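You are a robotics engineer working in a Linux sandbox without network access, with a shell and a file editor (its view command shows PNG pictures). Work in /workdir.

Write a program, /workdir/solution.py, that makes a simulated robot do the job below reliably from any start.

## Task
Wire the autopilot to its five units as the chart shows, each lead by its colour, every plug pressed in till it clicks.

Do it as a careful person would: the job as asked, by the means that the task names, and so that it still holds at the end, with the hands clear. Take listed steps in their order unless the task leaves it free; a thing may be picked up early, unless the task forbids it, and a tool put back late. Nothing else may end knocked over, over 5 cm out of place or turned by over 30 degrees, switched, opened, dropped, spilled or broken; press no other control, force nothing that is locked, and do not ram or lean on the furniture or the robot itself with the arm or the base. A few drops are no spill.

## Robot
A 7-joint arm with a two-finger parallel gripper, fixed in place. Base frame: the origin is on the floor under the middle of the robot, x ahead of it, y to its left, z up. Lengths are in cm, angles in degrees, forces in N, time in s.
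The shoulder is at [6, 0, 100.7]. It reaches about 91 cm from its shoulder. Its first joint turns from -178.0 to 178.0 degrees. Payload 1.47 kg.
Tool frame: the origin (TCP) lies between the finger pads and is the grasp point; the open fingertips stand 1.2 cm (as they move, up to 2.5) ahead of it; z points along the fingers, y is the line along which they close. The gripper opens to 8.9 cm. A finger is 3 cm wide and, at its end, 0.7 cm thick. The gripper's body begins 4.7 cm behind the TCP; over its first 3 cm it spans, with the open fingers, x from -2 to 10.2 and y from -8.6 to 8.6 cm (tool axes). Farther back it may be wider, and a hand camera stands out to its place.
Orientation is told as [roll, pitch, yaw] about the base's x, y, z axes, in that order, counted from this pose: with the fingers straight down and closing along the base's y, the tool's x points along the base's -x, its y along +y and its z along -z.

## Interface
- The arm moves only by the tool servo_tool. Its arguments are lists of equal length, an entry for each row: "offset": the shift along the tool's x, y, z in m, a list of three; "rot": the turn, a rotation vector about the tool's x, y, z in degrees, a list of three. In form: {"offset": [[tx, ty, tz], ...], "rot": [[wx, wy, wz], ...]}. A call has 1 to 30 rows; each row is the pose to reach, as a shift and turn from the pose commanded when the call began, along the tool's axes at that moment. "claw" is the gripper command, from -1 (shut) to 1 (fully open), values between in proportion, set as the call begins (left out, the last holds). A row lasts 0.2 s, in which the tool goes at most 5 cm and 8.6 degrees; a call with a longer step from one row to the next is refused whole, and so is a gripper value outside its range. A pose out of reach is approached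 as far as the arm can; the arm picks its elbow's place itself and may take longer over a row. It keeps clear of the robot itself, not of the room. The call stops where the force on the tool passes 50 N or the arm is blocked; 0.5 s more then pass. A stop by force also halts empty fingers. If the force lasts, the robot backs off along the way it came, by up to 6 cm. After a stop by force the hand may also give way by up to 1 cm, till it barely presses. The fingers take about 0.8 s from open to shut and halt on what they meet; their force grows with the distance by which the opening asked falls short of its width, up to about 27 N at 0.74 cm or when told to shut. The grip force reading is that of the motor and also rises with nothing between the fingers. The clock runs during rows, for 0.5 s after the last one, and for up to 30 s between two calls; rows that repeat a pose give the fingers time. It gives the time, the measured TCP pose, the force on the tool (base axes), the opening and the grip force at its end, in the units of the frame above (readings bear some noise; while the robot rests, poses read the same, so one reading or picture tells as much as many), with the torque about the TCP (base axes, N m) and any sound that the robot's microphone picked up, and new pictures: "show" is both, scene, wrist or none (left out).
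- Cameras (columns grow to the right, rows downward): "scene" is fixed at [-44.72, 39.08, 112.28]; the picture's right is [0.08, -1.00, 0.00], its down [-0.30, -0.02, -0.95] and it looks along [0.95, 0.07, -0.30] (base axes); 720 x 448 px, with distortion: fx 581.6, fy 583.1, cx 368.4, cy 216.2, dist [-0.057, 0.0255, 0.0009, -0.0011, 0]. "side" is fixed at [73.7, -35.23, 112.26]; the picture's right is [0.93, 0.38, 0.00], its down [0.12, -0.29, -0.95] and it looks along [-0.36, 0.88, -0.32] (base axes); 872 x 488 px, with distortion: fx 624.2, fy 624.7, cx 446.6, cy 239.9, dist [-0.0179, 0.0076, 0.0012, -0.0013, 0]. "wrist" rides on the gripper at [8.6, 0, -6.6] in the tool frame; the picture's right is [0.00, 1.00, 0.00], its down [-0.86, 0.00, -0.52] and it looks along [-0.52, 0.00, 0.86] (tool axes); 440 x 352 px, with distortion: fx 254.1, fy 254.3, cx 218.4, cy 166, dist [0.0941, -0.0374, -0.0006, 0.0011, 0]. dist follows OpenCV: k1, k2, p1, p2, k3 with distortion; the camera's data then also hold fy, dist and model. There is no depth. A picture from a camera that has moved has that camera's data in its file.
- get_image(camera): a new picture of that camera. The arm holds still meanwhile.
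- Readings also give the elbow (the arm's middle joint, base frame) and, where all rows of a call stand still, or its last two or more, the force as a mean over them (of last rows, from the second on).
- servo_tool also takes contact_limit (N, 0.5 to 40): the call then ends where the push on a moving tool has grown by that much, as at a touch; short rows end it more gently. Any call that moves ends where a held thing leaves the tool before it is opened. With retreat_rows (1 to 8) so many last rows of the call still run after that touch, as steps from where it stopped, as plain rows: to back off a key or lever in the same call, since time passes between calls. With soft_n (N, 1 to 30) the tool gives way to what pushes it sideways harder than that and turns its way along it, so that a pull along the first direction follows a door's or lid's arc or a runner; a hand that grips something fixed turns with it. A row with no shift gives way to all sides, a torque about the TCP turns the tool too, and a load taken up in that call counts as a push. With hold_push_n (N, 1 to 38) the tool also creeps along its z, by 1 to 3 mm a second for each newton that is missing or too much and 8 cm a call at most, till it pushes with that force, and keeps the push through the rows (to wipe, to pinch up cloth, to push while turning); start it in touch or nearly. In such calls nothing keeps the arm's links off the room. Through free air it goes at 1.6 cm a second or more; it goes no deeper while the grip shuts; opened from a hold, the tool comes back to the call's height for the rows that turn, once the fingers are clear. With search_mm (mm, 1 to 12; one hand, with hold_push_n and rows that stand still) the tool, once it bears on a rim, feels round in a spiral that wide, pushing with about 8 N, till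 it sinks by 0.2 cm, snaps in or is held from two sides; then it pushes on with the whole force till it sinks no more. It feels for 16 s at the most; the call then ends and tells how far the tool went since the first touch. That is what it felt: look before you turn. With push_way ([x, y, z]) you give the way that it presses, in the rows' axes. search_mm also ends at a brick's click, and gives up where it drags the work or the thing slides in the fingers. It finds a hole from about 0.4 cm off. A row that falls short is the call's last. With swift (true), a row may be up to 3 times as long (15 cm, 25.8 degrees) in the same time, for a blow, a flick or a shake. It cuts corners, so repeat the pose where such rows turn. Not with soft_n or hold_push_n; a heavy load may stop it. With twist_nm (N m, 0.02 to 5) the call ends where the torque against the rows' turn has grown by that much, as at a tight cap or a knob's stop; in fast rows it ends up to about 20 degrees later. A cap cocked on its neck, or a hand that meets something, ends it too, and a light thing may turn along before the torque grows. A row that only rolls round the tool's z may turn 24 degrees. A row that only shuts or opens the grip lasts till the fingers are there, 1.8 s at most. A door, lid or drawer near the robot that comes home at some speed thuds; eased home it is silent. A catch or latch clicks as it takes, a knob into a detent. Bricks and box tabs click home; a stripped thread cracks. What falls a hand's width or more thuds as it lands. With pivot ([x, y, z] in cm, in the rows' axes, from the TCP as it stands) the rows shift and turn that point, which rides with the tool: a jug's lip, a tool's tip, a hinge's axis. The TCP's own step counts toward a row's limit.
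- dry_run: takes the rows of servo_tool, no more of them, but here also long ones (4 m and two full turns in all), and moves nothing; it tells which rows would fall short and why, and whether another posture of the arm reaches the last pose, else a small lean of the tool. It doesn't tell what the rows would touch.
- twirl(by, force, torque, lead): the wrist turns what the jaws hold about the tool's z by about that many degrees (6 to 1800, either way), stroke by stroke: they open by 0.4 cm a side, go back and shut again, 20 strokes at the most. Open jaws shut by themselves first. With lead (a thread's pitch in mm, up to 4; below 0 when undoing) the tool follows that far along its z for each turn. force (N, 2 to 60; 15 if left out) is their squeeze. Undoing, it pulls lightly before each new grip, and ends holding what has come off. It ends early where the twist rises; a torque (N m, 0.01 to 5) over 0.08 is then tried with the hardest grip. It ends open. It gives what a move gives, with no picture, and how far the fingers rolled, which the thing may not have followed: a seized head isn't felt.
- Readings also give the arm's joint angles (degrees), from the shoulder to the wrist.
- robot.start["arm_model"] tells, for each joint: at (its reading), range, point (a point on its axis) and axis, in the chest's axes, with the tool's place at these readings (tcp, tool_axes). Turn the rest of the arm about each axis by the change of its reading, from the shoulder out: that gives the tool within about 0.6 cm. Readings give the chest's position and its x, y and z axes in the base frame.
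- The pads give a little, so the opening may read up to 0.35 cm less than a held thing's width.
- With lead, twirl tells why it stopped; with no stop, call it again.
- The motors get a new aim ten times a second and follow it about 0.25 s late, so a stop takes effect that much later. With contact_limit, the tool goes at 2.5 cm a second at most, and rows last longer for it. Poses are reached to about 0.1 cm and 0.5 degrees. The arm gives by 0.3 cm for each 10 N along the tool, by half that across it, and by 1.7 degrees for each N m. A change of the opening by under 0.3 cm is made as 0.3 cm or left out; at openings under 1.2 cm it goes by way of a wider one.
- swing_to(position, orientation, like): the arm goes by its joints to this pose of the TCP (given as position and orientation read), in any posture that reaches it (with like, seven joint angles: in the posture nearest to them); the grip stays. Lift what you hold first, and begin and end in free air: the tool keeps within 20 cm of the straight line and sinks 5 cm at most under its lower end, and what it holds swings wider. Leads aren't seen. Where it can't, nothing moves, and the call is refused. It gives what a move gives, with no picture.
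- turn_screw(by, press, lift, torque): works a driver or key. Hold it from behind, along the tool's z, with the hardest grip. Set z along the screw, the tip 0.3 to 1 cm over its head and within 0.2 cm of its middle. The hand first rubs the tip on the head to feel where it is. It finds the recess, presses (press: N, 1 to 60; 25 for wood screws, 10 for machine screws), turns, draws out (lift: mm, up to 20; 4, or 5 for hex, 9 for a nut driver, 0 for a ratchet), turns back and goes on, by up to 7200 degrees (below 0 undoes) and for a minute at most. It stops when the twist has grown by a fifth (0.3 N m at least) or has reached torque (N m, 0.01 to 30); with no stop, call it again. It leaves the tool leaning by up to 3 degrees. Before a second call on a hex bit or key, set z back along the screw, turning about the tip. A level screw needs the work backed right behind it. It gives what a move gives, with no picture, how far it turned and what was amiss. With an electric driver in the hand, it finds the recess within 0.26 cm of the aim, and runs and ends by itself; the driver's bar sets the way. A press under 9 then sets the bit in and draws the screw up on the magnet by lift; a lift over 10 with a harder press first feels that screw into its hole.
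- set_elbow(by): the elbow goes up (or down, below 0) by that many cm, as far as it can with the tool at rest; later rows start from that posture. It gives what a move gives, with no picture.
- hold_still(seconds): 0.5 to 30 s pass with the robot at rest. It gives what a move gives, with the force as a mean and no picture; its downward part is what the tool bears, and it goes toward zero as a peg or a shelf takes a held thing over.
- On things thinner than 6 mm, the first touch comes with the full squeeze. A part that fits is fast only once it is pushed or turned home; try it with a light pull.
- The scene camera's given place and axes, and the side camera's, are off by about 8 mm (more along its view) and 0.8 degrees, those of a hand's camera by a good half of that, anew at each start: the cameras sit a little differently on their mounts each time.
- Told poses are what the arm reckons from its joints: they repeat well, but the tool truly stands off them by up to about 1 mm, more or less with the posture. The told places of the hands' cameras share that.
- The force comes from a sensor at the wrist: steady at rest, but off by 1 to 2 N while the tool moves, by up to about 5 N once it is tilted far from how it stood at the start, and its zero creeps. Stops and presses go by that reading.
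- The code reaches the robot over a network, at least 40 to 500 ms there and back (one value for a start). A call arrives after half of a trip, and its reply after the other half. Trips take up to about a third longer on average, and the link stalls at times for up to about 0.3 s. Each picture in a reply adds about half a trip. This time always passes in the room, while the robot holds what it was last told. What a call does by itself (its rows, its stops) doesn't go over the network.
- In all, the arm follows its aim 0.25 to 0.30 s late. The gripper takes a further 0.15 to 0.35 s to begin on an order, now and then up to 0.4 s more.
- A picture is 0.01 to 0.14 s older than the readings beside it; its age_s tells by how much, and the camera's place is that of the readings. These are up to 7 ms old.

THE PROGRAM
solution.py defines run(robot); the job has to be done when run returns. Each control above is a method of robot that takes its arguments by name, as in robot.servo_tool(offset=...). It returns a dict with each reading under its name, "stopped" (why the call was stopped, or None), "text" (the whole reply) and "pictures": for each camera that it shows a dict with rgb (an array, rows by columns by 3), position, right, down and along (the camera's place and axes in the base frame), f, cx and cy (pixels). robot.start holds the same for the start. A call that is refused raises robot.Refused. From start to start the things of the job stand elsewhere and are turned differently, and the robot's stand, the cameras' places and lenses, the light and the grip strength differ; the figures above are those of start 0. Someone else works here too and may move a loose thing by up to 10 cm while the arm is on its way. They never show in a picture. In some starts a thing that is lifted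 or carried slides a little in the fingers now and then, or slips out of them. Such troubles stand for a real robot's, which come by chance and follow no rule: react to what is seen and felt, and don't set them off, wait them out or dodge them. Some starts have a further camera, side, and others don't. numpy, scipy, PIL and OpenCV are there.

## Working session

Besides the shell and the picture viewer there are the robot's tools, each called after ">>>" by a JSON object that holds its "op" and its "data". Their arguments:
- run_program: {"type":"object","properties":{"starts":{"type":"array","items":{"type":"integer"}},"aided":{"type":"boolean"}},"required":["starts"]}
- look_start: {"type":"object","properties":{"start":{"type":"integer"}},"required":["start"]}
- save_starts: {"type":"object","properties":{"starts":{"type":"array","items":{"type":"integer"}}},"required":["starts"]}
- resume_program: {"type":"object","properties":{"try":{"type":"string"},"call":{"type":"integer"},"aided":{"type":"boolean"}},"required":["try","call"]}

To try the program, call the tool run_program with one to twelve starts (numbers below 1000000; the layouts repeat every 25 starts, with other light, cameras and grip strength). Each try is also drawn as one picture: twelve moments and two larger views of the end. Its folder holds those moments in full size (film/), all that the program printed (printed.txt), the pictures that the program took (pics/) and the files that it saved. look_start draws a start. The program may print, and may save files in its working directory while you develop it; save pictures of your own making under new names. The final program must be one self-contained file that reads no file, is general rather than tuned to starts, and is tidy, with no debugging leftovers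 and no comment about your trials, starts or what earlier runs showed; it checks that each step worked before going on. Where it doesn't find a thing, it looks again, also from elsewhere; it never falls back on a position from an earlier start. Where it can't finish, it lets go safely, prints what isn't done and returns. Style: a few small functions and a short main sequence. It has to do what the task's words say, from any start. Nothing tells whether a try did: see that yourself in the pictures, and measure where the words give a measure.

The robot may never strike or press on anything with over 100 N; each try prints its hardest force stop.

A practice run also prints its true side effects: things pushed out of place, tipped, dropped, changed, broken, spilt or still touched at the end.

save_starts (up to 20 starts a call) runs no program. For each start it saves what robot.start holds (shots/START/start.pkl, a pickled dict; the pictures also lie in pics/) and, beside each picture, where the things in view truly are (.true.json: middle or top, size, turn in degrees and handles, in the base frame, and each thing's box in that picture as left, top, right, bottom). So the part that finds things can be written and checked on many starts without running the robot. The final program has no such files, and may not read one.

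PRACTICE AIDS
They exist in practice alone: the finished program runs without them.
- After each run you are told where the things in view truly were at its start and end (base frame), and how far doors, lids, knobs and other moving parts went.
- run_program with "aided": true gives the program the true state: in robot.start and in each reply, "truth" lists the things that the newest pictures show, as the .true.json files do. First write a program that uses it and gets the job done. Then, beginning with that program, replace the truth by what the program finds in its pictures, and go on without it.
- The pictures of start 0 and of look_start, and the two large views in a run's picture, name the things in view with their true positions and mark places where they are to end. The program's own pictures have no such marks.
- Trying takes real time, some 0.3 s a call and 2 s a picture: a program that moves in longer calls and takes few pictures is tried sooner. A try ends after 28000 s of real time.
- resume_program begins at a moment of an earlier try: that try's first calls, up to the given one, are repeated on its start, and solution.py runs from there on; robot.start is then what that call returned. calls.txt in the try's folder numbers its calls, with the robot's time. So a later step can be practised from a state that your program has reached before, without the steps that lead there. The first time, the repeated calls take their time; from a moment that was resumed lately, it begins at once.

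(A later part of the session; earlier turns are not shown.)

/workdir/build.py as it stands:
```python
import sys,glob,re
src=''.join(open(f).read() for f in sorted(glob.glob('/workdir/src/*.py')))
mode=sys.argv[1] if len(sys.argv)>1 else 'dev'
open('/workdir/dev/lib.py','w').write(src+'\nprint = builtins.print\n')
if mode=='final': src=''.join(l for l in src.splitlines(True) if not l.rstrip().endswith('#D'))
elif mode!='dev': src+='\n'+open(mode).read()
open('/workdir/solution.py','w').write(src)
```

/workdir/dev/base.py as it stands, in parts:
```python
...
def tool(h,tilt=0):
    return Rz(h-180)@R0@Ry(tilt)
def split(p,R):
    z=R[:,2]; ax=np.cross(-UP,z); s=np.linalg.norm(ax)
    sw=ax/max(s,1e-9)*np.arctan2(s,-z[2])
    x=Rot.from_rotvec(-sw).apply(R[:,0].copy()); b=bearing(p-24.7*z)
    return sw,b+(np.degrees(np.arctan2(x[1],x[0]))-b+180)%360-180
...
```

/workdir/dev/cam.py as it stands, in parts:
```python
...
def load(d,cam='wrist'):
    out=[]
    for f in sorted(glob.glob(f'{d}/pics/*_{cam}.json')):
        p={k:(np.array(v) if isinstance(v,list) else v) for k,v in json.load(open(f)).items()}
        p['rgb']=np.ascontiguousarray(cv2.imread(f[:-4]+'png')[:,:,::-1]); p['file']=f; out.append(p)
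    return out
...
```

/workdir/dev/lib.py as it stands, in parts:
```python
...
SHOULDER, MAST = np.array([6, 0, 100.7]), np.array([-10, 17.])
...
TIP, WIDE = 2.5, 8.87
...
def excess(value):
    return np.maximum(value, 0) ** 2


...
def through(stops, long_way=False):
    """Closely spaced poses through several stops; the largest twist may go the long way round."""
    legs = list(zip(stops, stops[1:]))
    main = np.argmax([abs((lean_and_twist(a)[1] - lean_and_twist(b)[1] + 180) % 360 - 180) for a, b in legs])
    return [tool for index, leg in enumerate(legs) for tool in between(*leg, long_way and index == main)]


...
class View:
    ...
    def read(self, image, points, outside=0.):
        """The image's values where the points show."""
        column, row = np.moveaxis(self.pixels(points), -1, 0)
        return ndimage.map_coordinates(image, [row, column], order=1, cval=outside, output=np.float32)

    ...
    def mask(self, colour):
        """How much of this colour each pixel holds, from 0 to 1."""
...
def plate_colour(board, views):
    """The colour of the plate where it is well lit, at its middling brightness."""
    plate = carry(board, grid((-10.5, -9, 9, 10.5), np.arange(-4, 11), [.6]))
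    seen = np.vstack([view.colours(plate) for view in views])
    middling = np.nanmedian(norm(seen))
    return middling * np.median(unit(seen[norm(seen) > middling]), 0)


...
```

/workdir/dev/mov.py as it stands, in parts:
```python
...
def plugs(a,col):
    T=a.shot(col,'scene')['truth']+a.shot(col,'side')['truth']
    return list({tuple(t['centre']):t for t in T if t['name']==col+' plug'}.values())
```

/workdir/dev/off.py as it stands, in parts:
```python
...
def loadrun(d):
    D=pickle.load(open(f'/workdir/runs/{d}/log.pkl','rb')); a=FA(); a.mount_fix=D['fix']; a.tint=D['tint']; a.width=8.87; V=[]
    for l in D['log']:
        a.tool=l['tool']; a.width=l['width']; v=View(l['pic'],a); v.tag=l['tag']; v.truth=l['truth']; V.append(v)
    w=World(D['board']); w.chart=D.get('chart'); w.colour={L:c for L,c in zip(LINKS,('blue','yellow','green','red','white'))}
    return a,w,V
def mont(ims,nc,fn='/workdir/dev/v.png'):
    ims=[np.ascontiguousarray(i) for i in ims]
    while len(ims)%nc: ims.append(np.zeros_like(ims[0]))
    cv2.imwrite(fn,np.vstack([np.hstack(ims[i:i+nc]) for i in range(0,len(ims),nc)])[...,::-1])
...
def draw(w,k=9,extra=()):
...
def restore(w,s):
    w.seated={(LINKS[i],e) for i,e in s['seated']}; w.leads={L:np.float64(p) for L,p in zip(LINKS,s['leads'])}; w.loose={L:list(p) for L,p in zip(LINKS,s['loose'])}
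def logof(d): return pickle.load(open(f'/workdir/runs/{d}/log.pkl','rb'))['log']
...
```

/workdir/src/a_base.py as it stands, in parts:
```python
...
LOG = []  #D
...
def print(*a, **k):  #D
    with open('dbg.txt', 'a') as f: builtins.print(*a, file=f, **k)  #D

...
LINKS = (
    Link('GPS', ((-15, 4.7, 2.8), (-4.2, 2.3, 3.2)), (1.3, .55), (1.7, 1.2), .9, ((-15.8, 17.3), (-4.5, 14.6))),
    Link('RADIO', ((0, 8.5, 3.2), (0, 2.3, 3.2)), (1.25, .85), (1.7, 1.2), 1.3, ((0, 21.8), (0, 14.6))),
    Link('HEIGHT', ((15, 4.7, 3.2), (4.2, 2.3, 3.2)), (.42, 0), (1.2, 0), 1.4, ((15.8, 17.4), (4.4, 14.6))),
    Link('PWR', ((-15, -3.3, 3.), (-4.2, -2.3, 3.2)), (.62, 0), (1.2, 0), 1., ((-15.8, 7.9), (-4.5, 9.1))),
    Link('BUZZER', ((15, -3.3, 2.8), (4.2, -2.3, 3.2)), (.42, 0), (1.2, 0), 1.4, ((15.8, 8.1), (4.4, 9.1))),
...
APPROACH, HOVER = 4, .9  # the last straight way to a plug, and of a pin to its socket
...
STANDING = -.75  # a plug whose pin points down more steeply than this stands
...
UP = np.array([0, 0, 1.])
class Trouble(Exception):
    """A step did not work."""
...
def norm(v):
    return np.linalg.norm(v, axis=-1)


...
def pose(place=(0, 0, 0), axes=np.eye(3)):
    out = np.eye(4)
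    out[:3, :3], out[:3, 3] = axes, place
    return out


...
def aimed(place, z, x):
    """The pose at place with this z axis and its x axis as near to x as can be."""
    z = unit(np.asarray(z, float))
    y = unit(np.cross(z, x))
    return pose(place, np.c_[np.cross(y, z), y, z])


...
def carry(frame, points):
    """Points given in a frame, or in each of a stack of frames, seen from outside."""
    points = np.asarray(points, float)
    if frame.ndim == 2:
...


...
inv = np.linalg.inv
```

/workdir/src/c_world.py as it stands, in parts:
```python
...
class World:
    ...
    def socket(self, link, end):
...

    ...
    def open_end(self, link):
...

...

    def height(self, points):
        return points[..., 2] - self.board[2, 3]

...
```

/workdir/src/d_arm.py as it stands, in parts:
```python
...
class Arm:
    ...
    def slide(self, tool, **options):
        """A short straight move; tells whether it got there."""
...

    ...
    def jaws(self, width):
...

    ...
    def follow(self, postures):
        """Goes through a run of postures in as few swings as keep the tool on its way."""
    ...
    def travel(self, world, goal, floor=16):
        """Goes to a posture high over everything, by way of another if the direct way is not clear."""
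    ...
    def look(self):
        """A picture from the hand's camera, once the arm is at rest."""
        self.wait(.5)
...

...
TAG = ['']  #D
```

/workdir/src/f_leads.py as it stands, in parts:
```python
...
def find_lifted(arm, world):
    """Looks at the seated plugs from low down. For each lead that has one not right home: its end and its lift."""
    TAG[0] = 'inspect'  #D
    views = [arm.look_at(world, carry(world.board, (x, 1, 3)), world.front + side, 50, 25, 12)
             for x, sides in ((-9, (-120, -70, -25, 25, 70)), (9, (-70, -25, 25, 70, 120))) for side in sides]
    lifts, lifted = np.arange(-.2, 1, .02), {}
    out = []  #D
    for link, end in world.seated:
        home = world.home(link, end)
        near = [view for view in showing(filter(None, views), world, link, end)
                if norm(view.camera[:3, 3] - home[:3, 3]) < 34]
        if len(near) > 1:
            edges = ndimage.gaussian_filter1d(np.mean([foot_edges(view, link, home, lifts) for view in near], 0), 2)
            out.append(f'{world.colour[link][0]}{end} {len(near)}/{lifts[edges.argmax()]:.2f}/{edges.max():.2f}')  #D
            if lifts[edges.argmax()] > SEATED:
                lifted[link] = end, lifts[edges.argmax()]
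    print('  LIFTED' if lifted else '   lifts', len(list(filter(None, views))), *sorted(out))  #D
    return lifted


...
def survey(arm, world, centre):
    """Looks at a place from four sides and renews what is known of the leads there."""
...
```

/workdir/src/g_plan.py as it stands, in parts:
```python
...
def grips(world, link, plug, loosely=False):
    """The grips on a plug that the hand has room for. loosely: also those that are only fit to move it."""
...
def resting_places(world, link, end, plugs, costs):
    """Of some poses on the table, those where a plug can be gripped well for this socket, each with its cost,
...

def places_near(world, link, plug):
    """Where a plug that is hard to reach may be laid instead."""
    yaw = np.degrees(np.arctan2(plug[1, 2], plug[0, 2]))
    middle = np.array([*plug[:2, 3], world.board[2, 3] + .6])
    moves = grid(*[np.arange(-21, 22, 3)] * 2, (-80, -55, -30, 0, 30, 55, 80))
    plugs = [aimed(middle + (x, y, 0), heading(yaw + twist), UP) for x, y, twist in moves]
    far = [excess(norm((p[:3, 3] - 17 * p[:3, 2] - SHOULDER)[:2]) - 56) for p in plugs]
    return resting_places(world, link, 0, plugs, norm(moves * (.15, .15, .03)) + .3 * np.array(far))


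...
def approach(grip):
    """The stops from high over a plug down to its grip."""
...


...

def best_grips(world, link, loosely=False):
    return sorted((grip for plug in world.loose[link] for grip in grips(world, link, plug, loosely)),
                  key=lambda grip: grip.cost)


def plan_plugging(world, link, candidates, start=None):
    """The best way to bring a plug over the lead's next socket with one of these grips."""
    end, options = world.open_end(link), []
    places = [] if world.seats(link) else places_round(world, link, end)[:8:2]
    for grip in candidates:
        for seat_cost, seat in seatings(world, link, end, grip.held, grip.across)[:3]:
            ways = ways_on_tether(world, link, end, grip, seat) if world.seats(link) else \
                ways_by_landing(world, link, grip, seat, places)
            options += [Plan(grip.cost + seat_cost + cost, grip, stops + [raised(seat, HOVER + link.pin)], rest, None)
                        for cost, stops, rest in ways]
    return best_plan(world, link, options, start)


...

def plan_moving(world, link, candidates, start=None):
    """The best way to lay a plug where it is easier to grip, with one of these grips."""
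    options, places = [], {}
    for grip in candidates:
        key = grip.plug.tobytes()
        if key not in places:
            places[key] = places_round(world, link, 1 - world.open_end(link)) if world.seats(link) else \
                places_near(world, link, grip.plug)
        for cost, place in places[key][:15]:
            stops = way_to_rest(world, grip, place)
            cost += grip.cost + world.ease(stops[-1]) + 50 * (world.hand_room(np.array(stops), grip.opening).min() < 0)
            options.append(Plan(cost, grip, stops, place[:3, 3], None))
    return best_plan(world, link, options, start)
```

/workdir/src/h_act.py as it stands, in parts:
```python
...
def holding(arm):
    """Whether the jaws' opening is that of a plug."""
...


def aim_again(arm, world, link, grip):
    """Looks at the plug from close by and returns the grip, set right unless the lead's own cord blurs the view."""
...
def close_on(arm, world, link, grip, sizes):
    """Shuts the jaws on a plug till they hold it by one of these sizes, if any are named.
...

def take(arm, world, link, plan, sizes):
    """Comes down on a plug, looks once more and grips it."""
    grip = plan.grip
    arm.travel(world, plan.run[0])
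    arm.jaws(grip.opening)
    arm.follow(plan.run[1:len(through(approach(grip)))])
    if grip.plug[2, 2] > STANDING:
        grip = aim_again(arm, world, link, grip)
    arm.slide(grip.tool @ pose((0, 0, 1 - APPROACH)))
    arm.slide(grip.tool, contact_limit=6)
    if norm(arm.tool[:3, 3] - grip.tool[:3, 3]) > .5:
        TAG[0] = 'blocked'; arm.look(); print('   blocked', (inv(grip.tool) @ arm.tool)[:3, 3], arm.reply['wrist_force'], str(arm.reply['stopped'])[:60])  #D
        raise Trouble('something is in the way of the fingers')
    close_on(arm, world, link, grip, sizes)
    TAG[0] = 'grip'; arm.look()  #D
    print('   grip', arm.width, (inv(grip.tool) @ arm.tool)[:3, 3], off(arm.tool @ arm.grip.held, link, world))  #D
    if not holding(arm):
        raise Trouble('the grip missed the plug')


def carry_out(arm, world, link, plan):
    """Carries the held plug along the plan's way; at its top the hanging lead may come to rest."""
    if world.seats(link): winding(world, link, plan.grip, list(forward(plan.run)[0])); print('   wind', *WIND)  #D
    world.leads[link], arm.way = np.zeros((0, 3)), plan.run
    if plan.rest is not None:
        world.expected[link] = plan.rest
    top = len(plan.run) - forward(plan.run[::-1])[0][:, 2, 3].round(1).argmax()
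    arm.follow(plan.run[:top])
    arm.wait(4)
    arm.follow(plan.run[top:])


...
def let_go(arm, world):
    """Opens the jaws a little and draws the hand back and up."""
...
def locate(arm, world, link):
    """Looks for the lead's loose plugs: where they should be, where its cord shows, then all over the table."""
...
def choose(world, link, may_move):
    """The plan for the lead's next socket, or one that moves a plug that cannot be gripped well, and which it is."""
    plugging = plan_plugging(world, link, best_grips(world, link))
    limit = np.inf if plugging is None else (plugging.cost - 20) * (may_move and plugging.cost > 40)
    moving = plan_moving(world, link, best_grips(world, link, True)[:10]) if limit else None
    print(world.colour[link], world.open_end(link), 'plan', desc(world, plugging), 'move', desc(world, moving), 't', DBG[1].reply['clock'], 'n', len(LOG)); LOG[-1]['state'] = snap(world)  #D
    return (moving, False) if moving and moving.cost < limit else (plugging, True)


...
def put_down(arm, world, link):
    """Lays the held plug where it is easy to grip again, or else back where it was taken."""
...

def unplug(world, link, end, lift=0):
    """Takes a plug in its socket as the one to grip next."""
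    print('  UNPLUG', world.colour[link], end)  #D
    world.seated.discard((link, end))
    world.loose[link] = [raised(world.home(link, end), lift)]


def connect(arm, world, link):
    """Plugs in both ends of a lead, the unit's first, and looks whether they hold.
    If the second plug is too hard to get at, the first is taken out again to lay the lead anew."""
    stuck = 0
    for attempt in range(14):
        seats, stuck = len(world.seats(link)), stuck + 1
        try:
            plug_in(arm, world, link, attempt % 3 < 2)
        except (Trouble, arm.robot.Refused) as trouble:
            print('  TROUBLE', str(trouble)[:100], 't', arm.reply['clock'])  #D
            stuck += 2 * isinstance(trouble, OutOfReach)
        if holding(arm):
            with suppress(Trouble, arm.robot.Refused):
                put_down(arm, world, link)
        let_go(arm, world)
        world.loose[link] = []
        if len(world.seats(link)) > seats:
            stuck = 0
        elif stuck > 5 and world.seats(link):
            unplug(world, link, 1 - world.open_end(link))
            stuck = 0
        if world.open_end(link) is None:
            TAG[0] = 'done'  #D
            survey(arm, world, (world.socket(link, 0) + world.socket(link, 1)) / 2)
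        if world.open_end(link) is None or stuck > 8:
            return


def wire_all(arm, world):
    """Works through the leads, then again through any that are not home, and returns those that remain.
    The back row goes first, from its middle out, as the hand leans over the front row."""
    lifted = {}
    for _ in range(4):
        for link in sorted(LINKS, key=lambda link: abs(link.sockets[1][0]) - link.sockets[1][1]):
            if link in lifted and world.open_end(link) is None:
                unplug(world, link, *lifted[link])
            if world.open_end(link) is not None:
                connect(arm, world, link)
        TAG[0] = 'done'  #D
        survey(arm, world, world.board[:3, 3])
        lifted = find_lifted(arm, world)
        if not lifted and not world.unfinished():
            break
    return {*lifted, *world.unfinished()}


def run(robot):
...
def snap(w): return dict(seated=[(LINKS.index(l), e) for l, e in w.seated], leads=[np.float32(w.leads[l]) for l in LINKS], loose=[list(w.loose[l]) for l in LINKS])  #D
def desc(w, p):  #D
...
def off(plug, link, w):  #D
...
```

```bash
cd /workdir && python3 - <<'E'
def sub(p,a,b):
    s=open(p).read(); assert s.count(a)==1,(p,a,s.count(a)); open(p,'w').write(s.replace(a,b))
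f='src/f_leads.py'
sub(f,"side, 50, 25, 12)","side, 50, 28, 12)")
sub(f,"home[:3, 3]) < 34]","home[:3, 3]) < 36]")
g='src/g_plan.py'
sub(g,'''def places_near(world, link, plug):
    """Where a plug that is hard to reach may be laid instead."""''','''def places_near(world, link, plug, distance):
    """Where a plug that is hard to reach may be laid instead: about this far off, and not by the lead's other plug."""''')
sub(g,"""    far = [excess(norm((p[:3, 3] - 17 * p[:3, 2] - SHOULDER)[:2]) - 56) for p in plugs]
    return resting_places(world, link, 0, plugs, norm(moves * (.15, .15, .03)) + .3 * np.array(far))
""","""    faces, backs = np.moveaxis(carry(np.array(plugs), [0 * UP, -17 * UP]), 1, 0)
    costs = np.hypot(.15 * (norm(moves[:, :2]) - distance), .03 * moves[:, 2]) + excess(distance - norm(moves[:, :2]))
    costs += .3 * excess(norm((backs - SHOULDER)[:, :2]) - 56)
    for other in world.loose_places(link):
        costs += 2 * excess(5.5 - norm(faces - other)) * (norm(other - plug[:3, 3]) > 1.1)
    return resting_places(world, link, 0, plugs, costs)
""")
sub(g,"def plan_moving(world, link, candidates, start=None):","def plan_moving(world, link, candidates, start=None, distance=0):")
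sub(g,"places_near(world, link, grip.plug)","places_near(world, link, grip.plug, distance)")
sub(g,'''def best_grips(world, link, loosely=False):
    return sorted((grip for plug in world.loose[link] for grip in grips(world, link, plug, loosely)),
                  key=lambda grip: grip.cost)
''','''def best_grips(world, link, plugs, loosely=False):
    return sorted((grip for plug in plugs for grip in grips(world, link, plug, loosely)), key=lambda grip: grip.cost)


def cord_pieces(world, link):
    """Frames like a plug's along the cord, a little way off the loose plugs."""
    lead, pieces = world.leads[link], []
    for point in lead[abs(cKDTree(world.loose_places(link)).query(lead)[0] - 7.5) < 2]:
        if all(norm(point - carry(piece, -1.8 * UP)) > 2 for piece in pieces):
            near = lead[norm(lead - point) < 1.5]
            along = np.linalg.svd(near - near.mean(0))[2][0]
            pieces.append(aimed(near.mean(0) + 1.8 * along, along, UP + (1e-6, 0, 0)))
    return pieces[:8]
''')
sub('src/c_world.py','''    def height(self''','''    def loose_places(self, link):
        """Where the lead's loose plugs were seen, and where one should lie."""
        return [plug[:3, 3] for plug in self.loose[link]] + [self.expected.get(link, self.board[:3, 3])]

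    def height(self''')
h='src/h_act.py'
s=open(h).read(); a=s.index('def take('); b=s.index('def carry_out(')
s=s[:a]+'''def come_near(arm, world, plan):
    """Brings the hand, opened as far as the grip needs, to the start of its last straight way."""
    arm.travel(world, plan.run[0])
    arm.jaws(plan.grip.opening)
    arm.follow(plan.run[1:len(through(approach(plan.grip)))])


def come_down(arm, grip):
    """Goes the last way to a grip, feeling for anything under the fingers."""
    arm.slide(grip.tool @ pose((0, 0, 1 - APPROACH)))
    arm.slide(grip.tool, contact_limit=6)
    if norm(arm.tool[:3, 3] - grip.tool[:3, 3]) > .5:
        TAG[0] = 'blocked'; arm.look(); print('   blocked', (inv(grip.tool) @ arm.tool)[:3, 3])  #D
        raise Trouble('something is in the way of the fingers')


def take(arm, world, link, plan, sizes):
    """Comes down on a plug, looks once more and grips it."""
    come_near(arm, world, plan)
    grip = aim_again(arm, world, link, plan.grip) if plan.grip.plug[2, 2] > STANDING else plan.grip
    come_down(arm, grip)
    close_on(arm, world, link, grip, sizes)
    TAG[0] = 'grip'; arm.look()  #D
    print('   grip', arm.width, (inv(grip.tool) @ arm.tool)[:3, 3], off(arm.tool @ arm.grip.held, link, world))  #D
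    if not holding(arm):
        raise Trouble('the grip missed the plug')


'''+s[b:]
open(h,'w').write(s)
sub(h,"plan_plugging(world, link, best_grips(world, link))","plan_plugging(world, link, best_grips(world, link, world.loose[link]))")
sub(h,"best_grips(world, link, True)[:10]","best_grips(world, link, world.loose[link], True)[:10]")
sub(h,'''def unplug(world''','''def tease_apart(arm, world, link):
    """Pinches the cord of a lead whose plugs cannot be gripped, and draws it aside."""
    with suppress(OutOfReach):
        locate(arm, world, link)
    plan = plan_moving(world, link, best_grips(world, link, cord_pieces(world, link), True)[:10], distance=8)
    print('  TEASE', desc(world, plan), len(LOG)); LOG[-1]['state'] = snap(world)  #D
    if plan:
        world.failed.append(plan.grip.tool)
        come_near(arm, world, plan)
        come_down(arm, plan.grip)
        arm.jaws(0)
        TAG[0] = 'pinch'; arm.look(); print('   pinch', arm.width)  #D
        carry_out(arm, world, link, plan._replace(run=plan.run[len(through(approach(plan.grip) + [plan.grip.tool])):]))


def unplug(world''')
s=open(h).read(); a=s.index('def connect('); b=s.index('def wire_all(')
s=s[:a]+'''def try_once(arm, world, link, step, *details):
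    """Does one step on a lead and ends with the hand empty and clear. Returns how badly it went: 0, 1 if the plug
    was not caught or was lost, 2 if there was no way to it."""
    setback = 0
    try:
        step(arm, world, link, *details)
    except (Trouble, arm.robot.Refused) as trouble:
        print('  TROUBLE', str(trouble)[:100], 't', arm.reply['clock'])  #D
        setback = (not holding(arm)) + isinstance(trouble, OutOfReach)
    if holding(arm):
        with suppress(Trouble, arm.robot.Refused):
            put_down(arm, world, link)
    let_go(arm, world)
    world.loose[link] = []
    return setback


def connect(arm, world, link):
    """Plugs in both ends of a lead, the unit's first, and looks whether they hold.
    If the second plug is too hard to get at, the first is taken out again to lay the lead anew."""
    stuck = misses = 0
    for attempt in range(14):
        seats = len(world.seats(link))
        if misses > 1 and not seats:
            misses = try_once(arm, world, link, tease_apart)
        setback = try_once(arm, world, link, plug_in, attempt % 3 < 2)
        stuck, misses = stuck + 1 + setback, misses + 1 if setback else 0
        if len(world.seats(link)) > seats:
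            stuck = 0
        elif stuck > 5 and world.seats(link):
            unplug(world, link, 1 - world.open_end(link))
            stuck = misses = 0
        if world.open_end(link) is None:
            TAG[0] = 'done'  #D
            survey(arm, world, (world.socket(link, 0) + world.socket(link, 1)) / 2)
        if world.open_end(link) is None or stuck > 11:
            return


'''+s[b:]
open(h,'w').write(s)
E
python3 build.py; cd dev; cat > t49.py <<'E'
import sys; sys.path.insert(0,'/workdir/dev')
from off import *
ims=[]
for a in sys.argv[1:]:
    d,n,li=a.split(':'); arm,w,V=loadrun(d); G=logof(d); L=LINKS[int(li)]; n=max(i for i in range(int(n)) if 'state' in G[i]); restore(w,G[n]['state']); w.expected[L]=w.loose[L][0][:3,3]
    t=time.time(); P=cord_pieces(w,L); gs=best_grips(w,L,P,True); p=plan_moving(w,L,gs[:10],distance=8)
    print(a,len(P),len(gs),desc(w,p),round(time.time()-t), w.height(carry(p.grip.tool,TIP*UP)) if p else '')
    ims.append(draw(w,11,[p.grip.tool[:3,3],p.stops[-1][:3,3]] if p else [])[60:420,650:1100])
mont(ims,4)
from pickle import load
print([x for x in load(open('reg_lib.pkl','rb')) if x[2]=='yellow' and x[5]>1500])
print([(x[0][-3:],x[1],x[2][0]) for x in load(open('reg_lib.pkl','rb')) if max(x[3],default=0)>1.5])
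E
python3 t49.py 046_start241:115:2 046_start241:161:2 046_start229:631:2 046_start229:735:2; cat mkp.py; cat mk.py
```

```text
046_start241:115:2 4 417 c3 g0 a20B b0 w1.2 at[27  0] y113 dip42 roll-0 rest[25 11] y83 15 1.2262194122033208
046_start241:161:2 4 389 c6 g4 a20B b1 w1.2 at[28 -3] y104 dip5 roll-0 rest[30  8] y74 19 0.4531814546832891
046_start229:631:2 4 461 c1 g0 a0B b1 w1.2 at[25  4] y66 dip1 roll-0 rest[31 -2] y96 22 1.9607245687470822
046_start229:735:2 5 159 c4 g1 a20B b1 w1.2 at[ 9 10] y80 dip8 roll-0 rest[26  6] y110 19 1.1894082521762783
[('046_start240', 30, 'yellow', [np.float64(0.15765589266703553)], np.int64(0), 1918, 2606), ('046_start240', 71, 'yellow', [], 0, 7867, 7821)]
[('229', 406, 'g'), ('229', 495, 'g'), ('229', 561, 'w'), ('241', 101, 'g'), ('241', 119, 'g'), ('241', 153, 'g'), ('241', 177, 'g'), ('244', 38, 'r'), ('246', 105, 'w'), ('246', 152, 'w'), ('246', 224, 'w'), ('246', 241, 'w')]
# usage: mkp.py RUN name(e.g. r0) k(th hover of that plug) bodyfile
import sys,pickle,subprocess,numpy as np,re
run,name,k,body=sys.argv[1],sys.argv[2],int(sys.argv[3]),open(sys.argv[4]).read()
D=pickle.load(open(f'/workdir/runs/{run}/log.pkl','rb')); H=[i for i,l in enumerate(D['log']) if l['tag']=='hover']
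names=[]
for l in open(f'/workdir/runs/{run}/dbg.txt'):
    m=re.match(r'(\w+) (\d) plan',l)
    if m: cur=m[1][0]+m[2]
    if l.startswith('   hover'): names.append(cur)
n=[h for h,c in zip(H,names) if c==name][k]+1
open('/workdir/dev/_res.py','w').write(f'''
def run(robot):
    arm=Arm(robot); world=World(np.array({D['board'].tolist()})); arm.mount_fix=np.array({D['fix'].tolist()}); arm.tint=np.array({D['tint'].tolist()})
    world.colour=dict(zip(LINKS,('blue','yellow','green','red','white'))); DBG.extend([world, arm])
    link,end=LINKS['bygrw'.index({name[0]!r})],{name[1]}; socket=world.socket(link,end)
    held=inv(arm.tool)@aimed(socket+(link.pin+HOVER)*UP,-UP,np.cross(arm.tool[:3,1],-UP))
    arm.grip=Grip(0,None,None,held,0,0,0); hover=arm.tool
    def see(t):
        arm.look(); p=arm.tool@held; print('  ',t,p[:3,3]-socket,arm.reply['wrist_force'],off(p,link,world))
'''+''.join('    '+l+'\n' for l in body.split('\n')))
subprocess.run(['python3','build.py','dev/_res.py'],cwd='/workdir')
l=[l for l in open(f'/workdir/runs/{run}/calls.txt') if 'get_image' in l]
print('call',l[n-1].strip())
# usage: mk.py RUN n 'python body using arm, world'  -> builds solution.py with the state of that log entry embedded
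import sys,pickle,base64,zlib,subprocess,numpy as np
run,n,body=sys.argv[1],int(sys.argv[2]),sys.argv[3]
D=pickle.load(open(f'/workdir/runs/{run}/log.pkl','rb')); st=D['log'][n-1]['state']
S=dict(board=D['board'].tolist(),chart=D['chart'].tolist(),fix=D['fix'].tolist(),tint=D['tint'].tolist(),seated=st['seated'],leads=[np.round(p,2).tolist() for p in st['leads']],loose=[[q.tolist() for q in p] for p in st['loose']])
blob=base64.b64encode(zlib.compress(pickle.dumps(S,2))).decode()
open('/workdir/dev/_res.py','w').write(f'''
def run(robot):
    import base64, zlib
    S=pickle.loads(zlib.decompress(base64.b64decode({blob!r})))
    arm=Arm(robot); world=World(np.array(S['board'])); world.chart=np.array(S['chart']); arm.mount_fix=np.array(S['fix']); arm.tint=np.array(S['tint'])
    world.colour=dict(zip(LINKS,('blue','yellow','green','red','white'))); DBG.extend([world, arm]); LOG.append(dict(pic=None))
    world.seated={{(LINKS[i],e) for i,e in S['seated']}}; world.leads={{L:np.array(p).reshape(-1,3) for L,p in zip(LINKS,S['leads'])}}; world.loose={{L:[np.array(q) for q in p] for L,p in zip(LINKS,S['loose'])}}
    blue,yellow,green,red,white=LINKS
    try:
'''+''.join('        '+l+'\n' for l in body.split('\n'))+'''    finally:
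        LOG[0].update({k:v for k,v in LOG[1].items() if k in ('pic','tool','width','truth','tag')} if len(LOG)>1 else {})
        pickle.dump(dict(log=LOG, board=world.board, chart=world.chart, fix=arm.mount_fix, tint=arm.tint), open('log.pkl', 'wb'))
''')
subprocess.run(['python3','build.py','dev/_res.py'],cwd='/workdir')
l=[l for l in open(f'/workdir/runs/{run}/calls.txt') if 'get_image' in l]
print('call',l[n-1].strip())
```

View /workdir/dev/v.png

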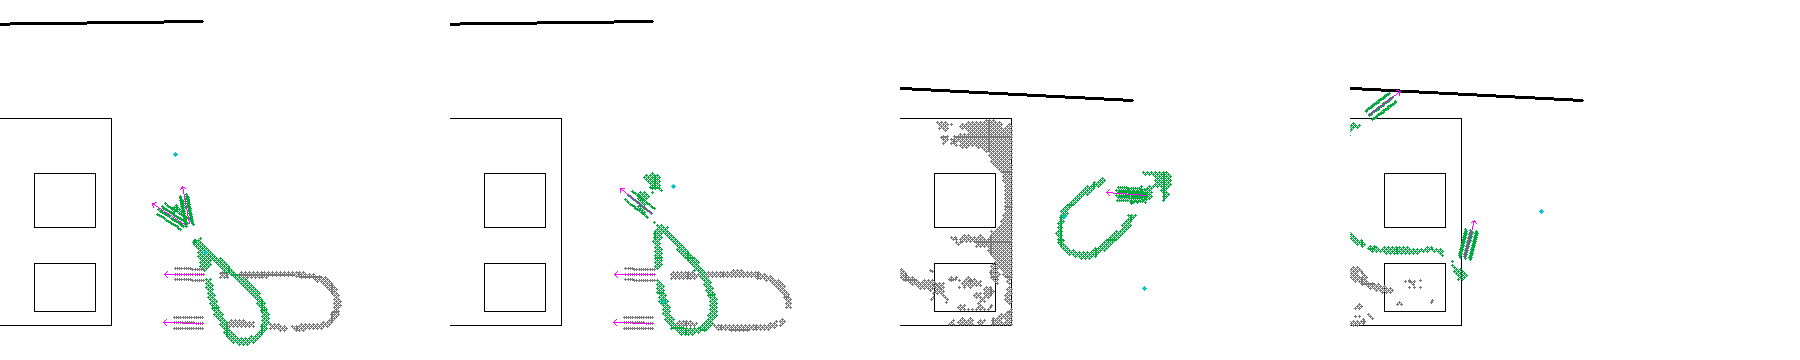

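```bash
cd /workdir && python3 - <<'E'
def sub(p,a,b):
    s=open(p).read(); assert s.count(a)==1,(p,a,s.count(a)); open(p,'w').write(s.replace(a,b))
g='src/g_plan.py'
s=open(g).read(); a=s.index('def cord_pieces('); b=s.index('def plan_plugging(')
s=s[:a]+'''def cord_pieces(world, link):
    """Frames like a plug's on the plainest pieces of the cord that lie a little way off the loose plugs."""
    lead, pieces = world.leads[link], []
    for point in lead[abs(cKDTree(world.loose_places(link)).query(lead)[0] - 8) < 2.5]:
        near = lead[norm(lead - point) < 2]
        if len(near) > 20 and all(norm(point - carry(piece, -1.8 * UP)) > 2 for _, piece in pieces):
            spread, axes = np.linalg.eigh(np.cov(near.T))
            pieces.append((spread[1] / spread[2], aimed(near.mean(0) + 1.8 * axes[:, 2], axes[:, 2], UP + (1e-6, 0, 0))))
    return [piece for _, piece in sorted(pieces, key=lambda piece: piece[0])[:3]]


'''+s[b:]
open(g,'w').write(s)
E
python3 build.py; cd dev; python3 t49.py 046_start241:115:2 046_start229:631:2 | head -2; python3 - <<'E'
import sys; sys.path.insert(0,'/workdir/dev')
from off import *
d='046_start240'; arm,w,V=loadrun(d); arm.tint=plate_colour(w.board,[v for v in V if v.tag==''][1:-1]); I=range(68,72)
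mont([cv2.resize(i,(330,264),interpolation=cv2.INTER_AREA) for i in [V[i].rgb for i in I]+[np.repeat(V[i].mask('yellow')[...,None]*255,3,2).astype(np.uint8) for i in I]],4)
E
```

```text
046_start241:115:2 3 372 c5 g2 a20B b-1 w1.2 at[31 -2] y132 dip1 roll-0 rest[31  6] y77 14 0.5639865792705621
046_start229:631:2 3 361 c3 g0 a0B b1 w1.2 at[23  0] y154 dip-32 roll-0 rest[32  0] y99 14 1.059149218847665
```

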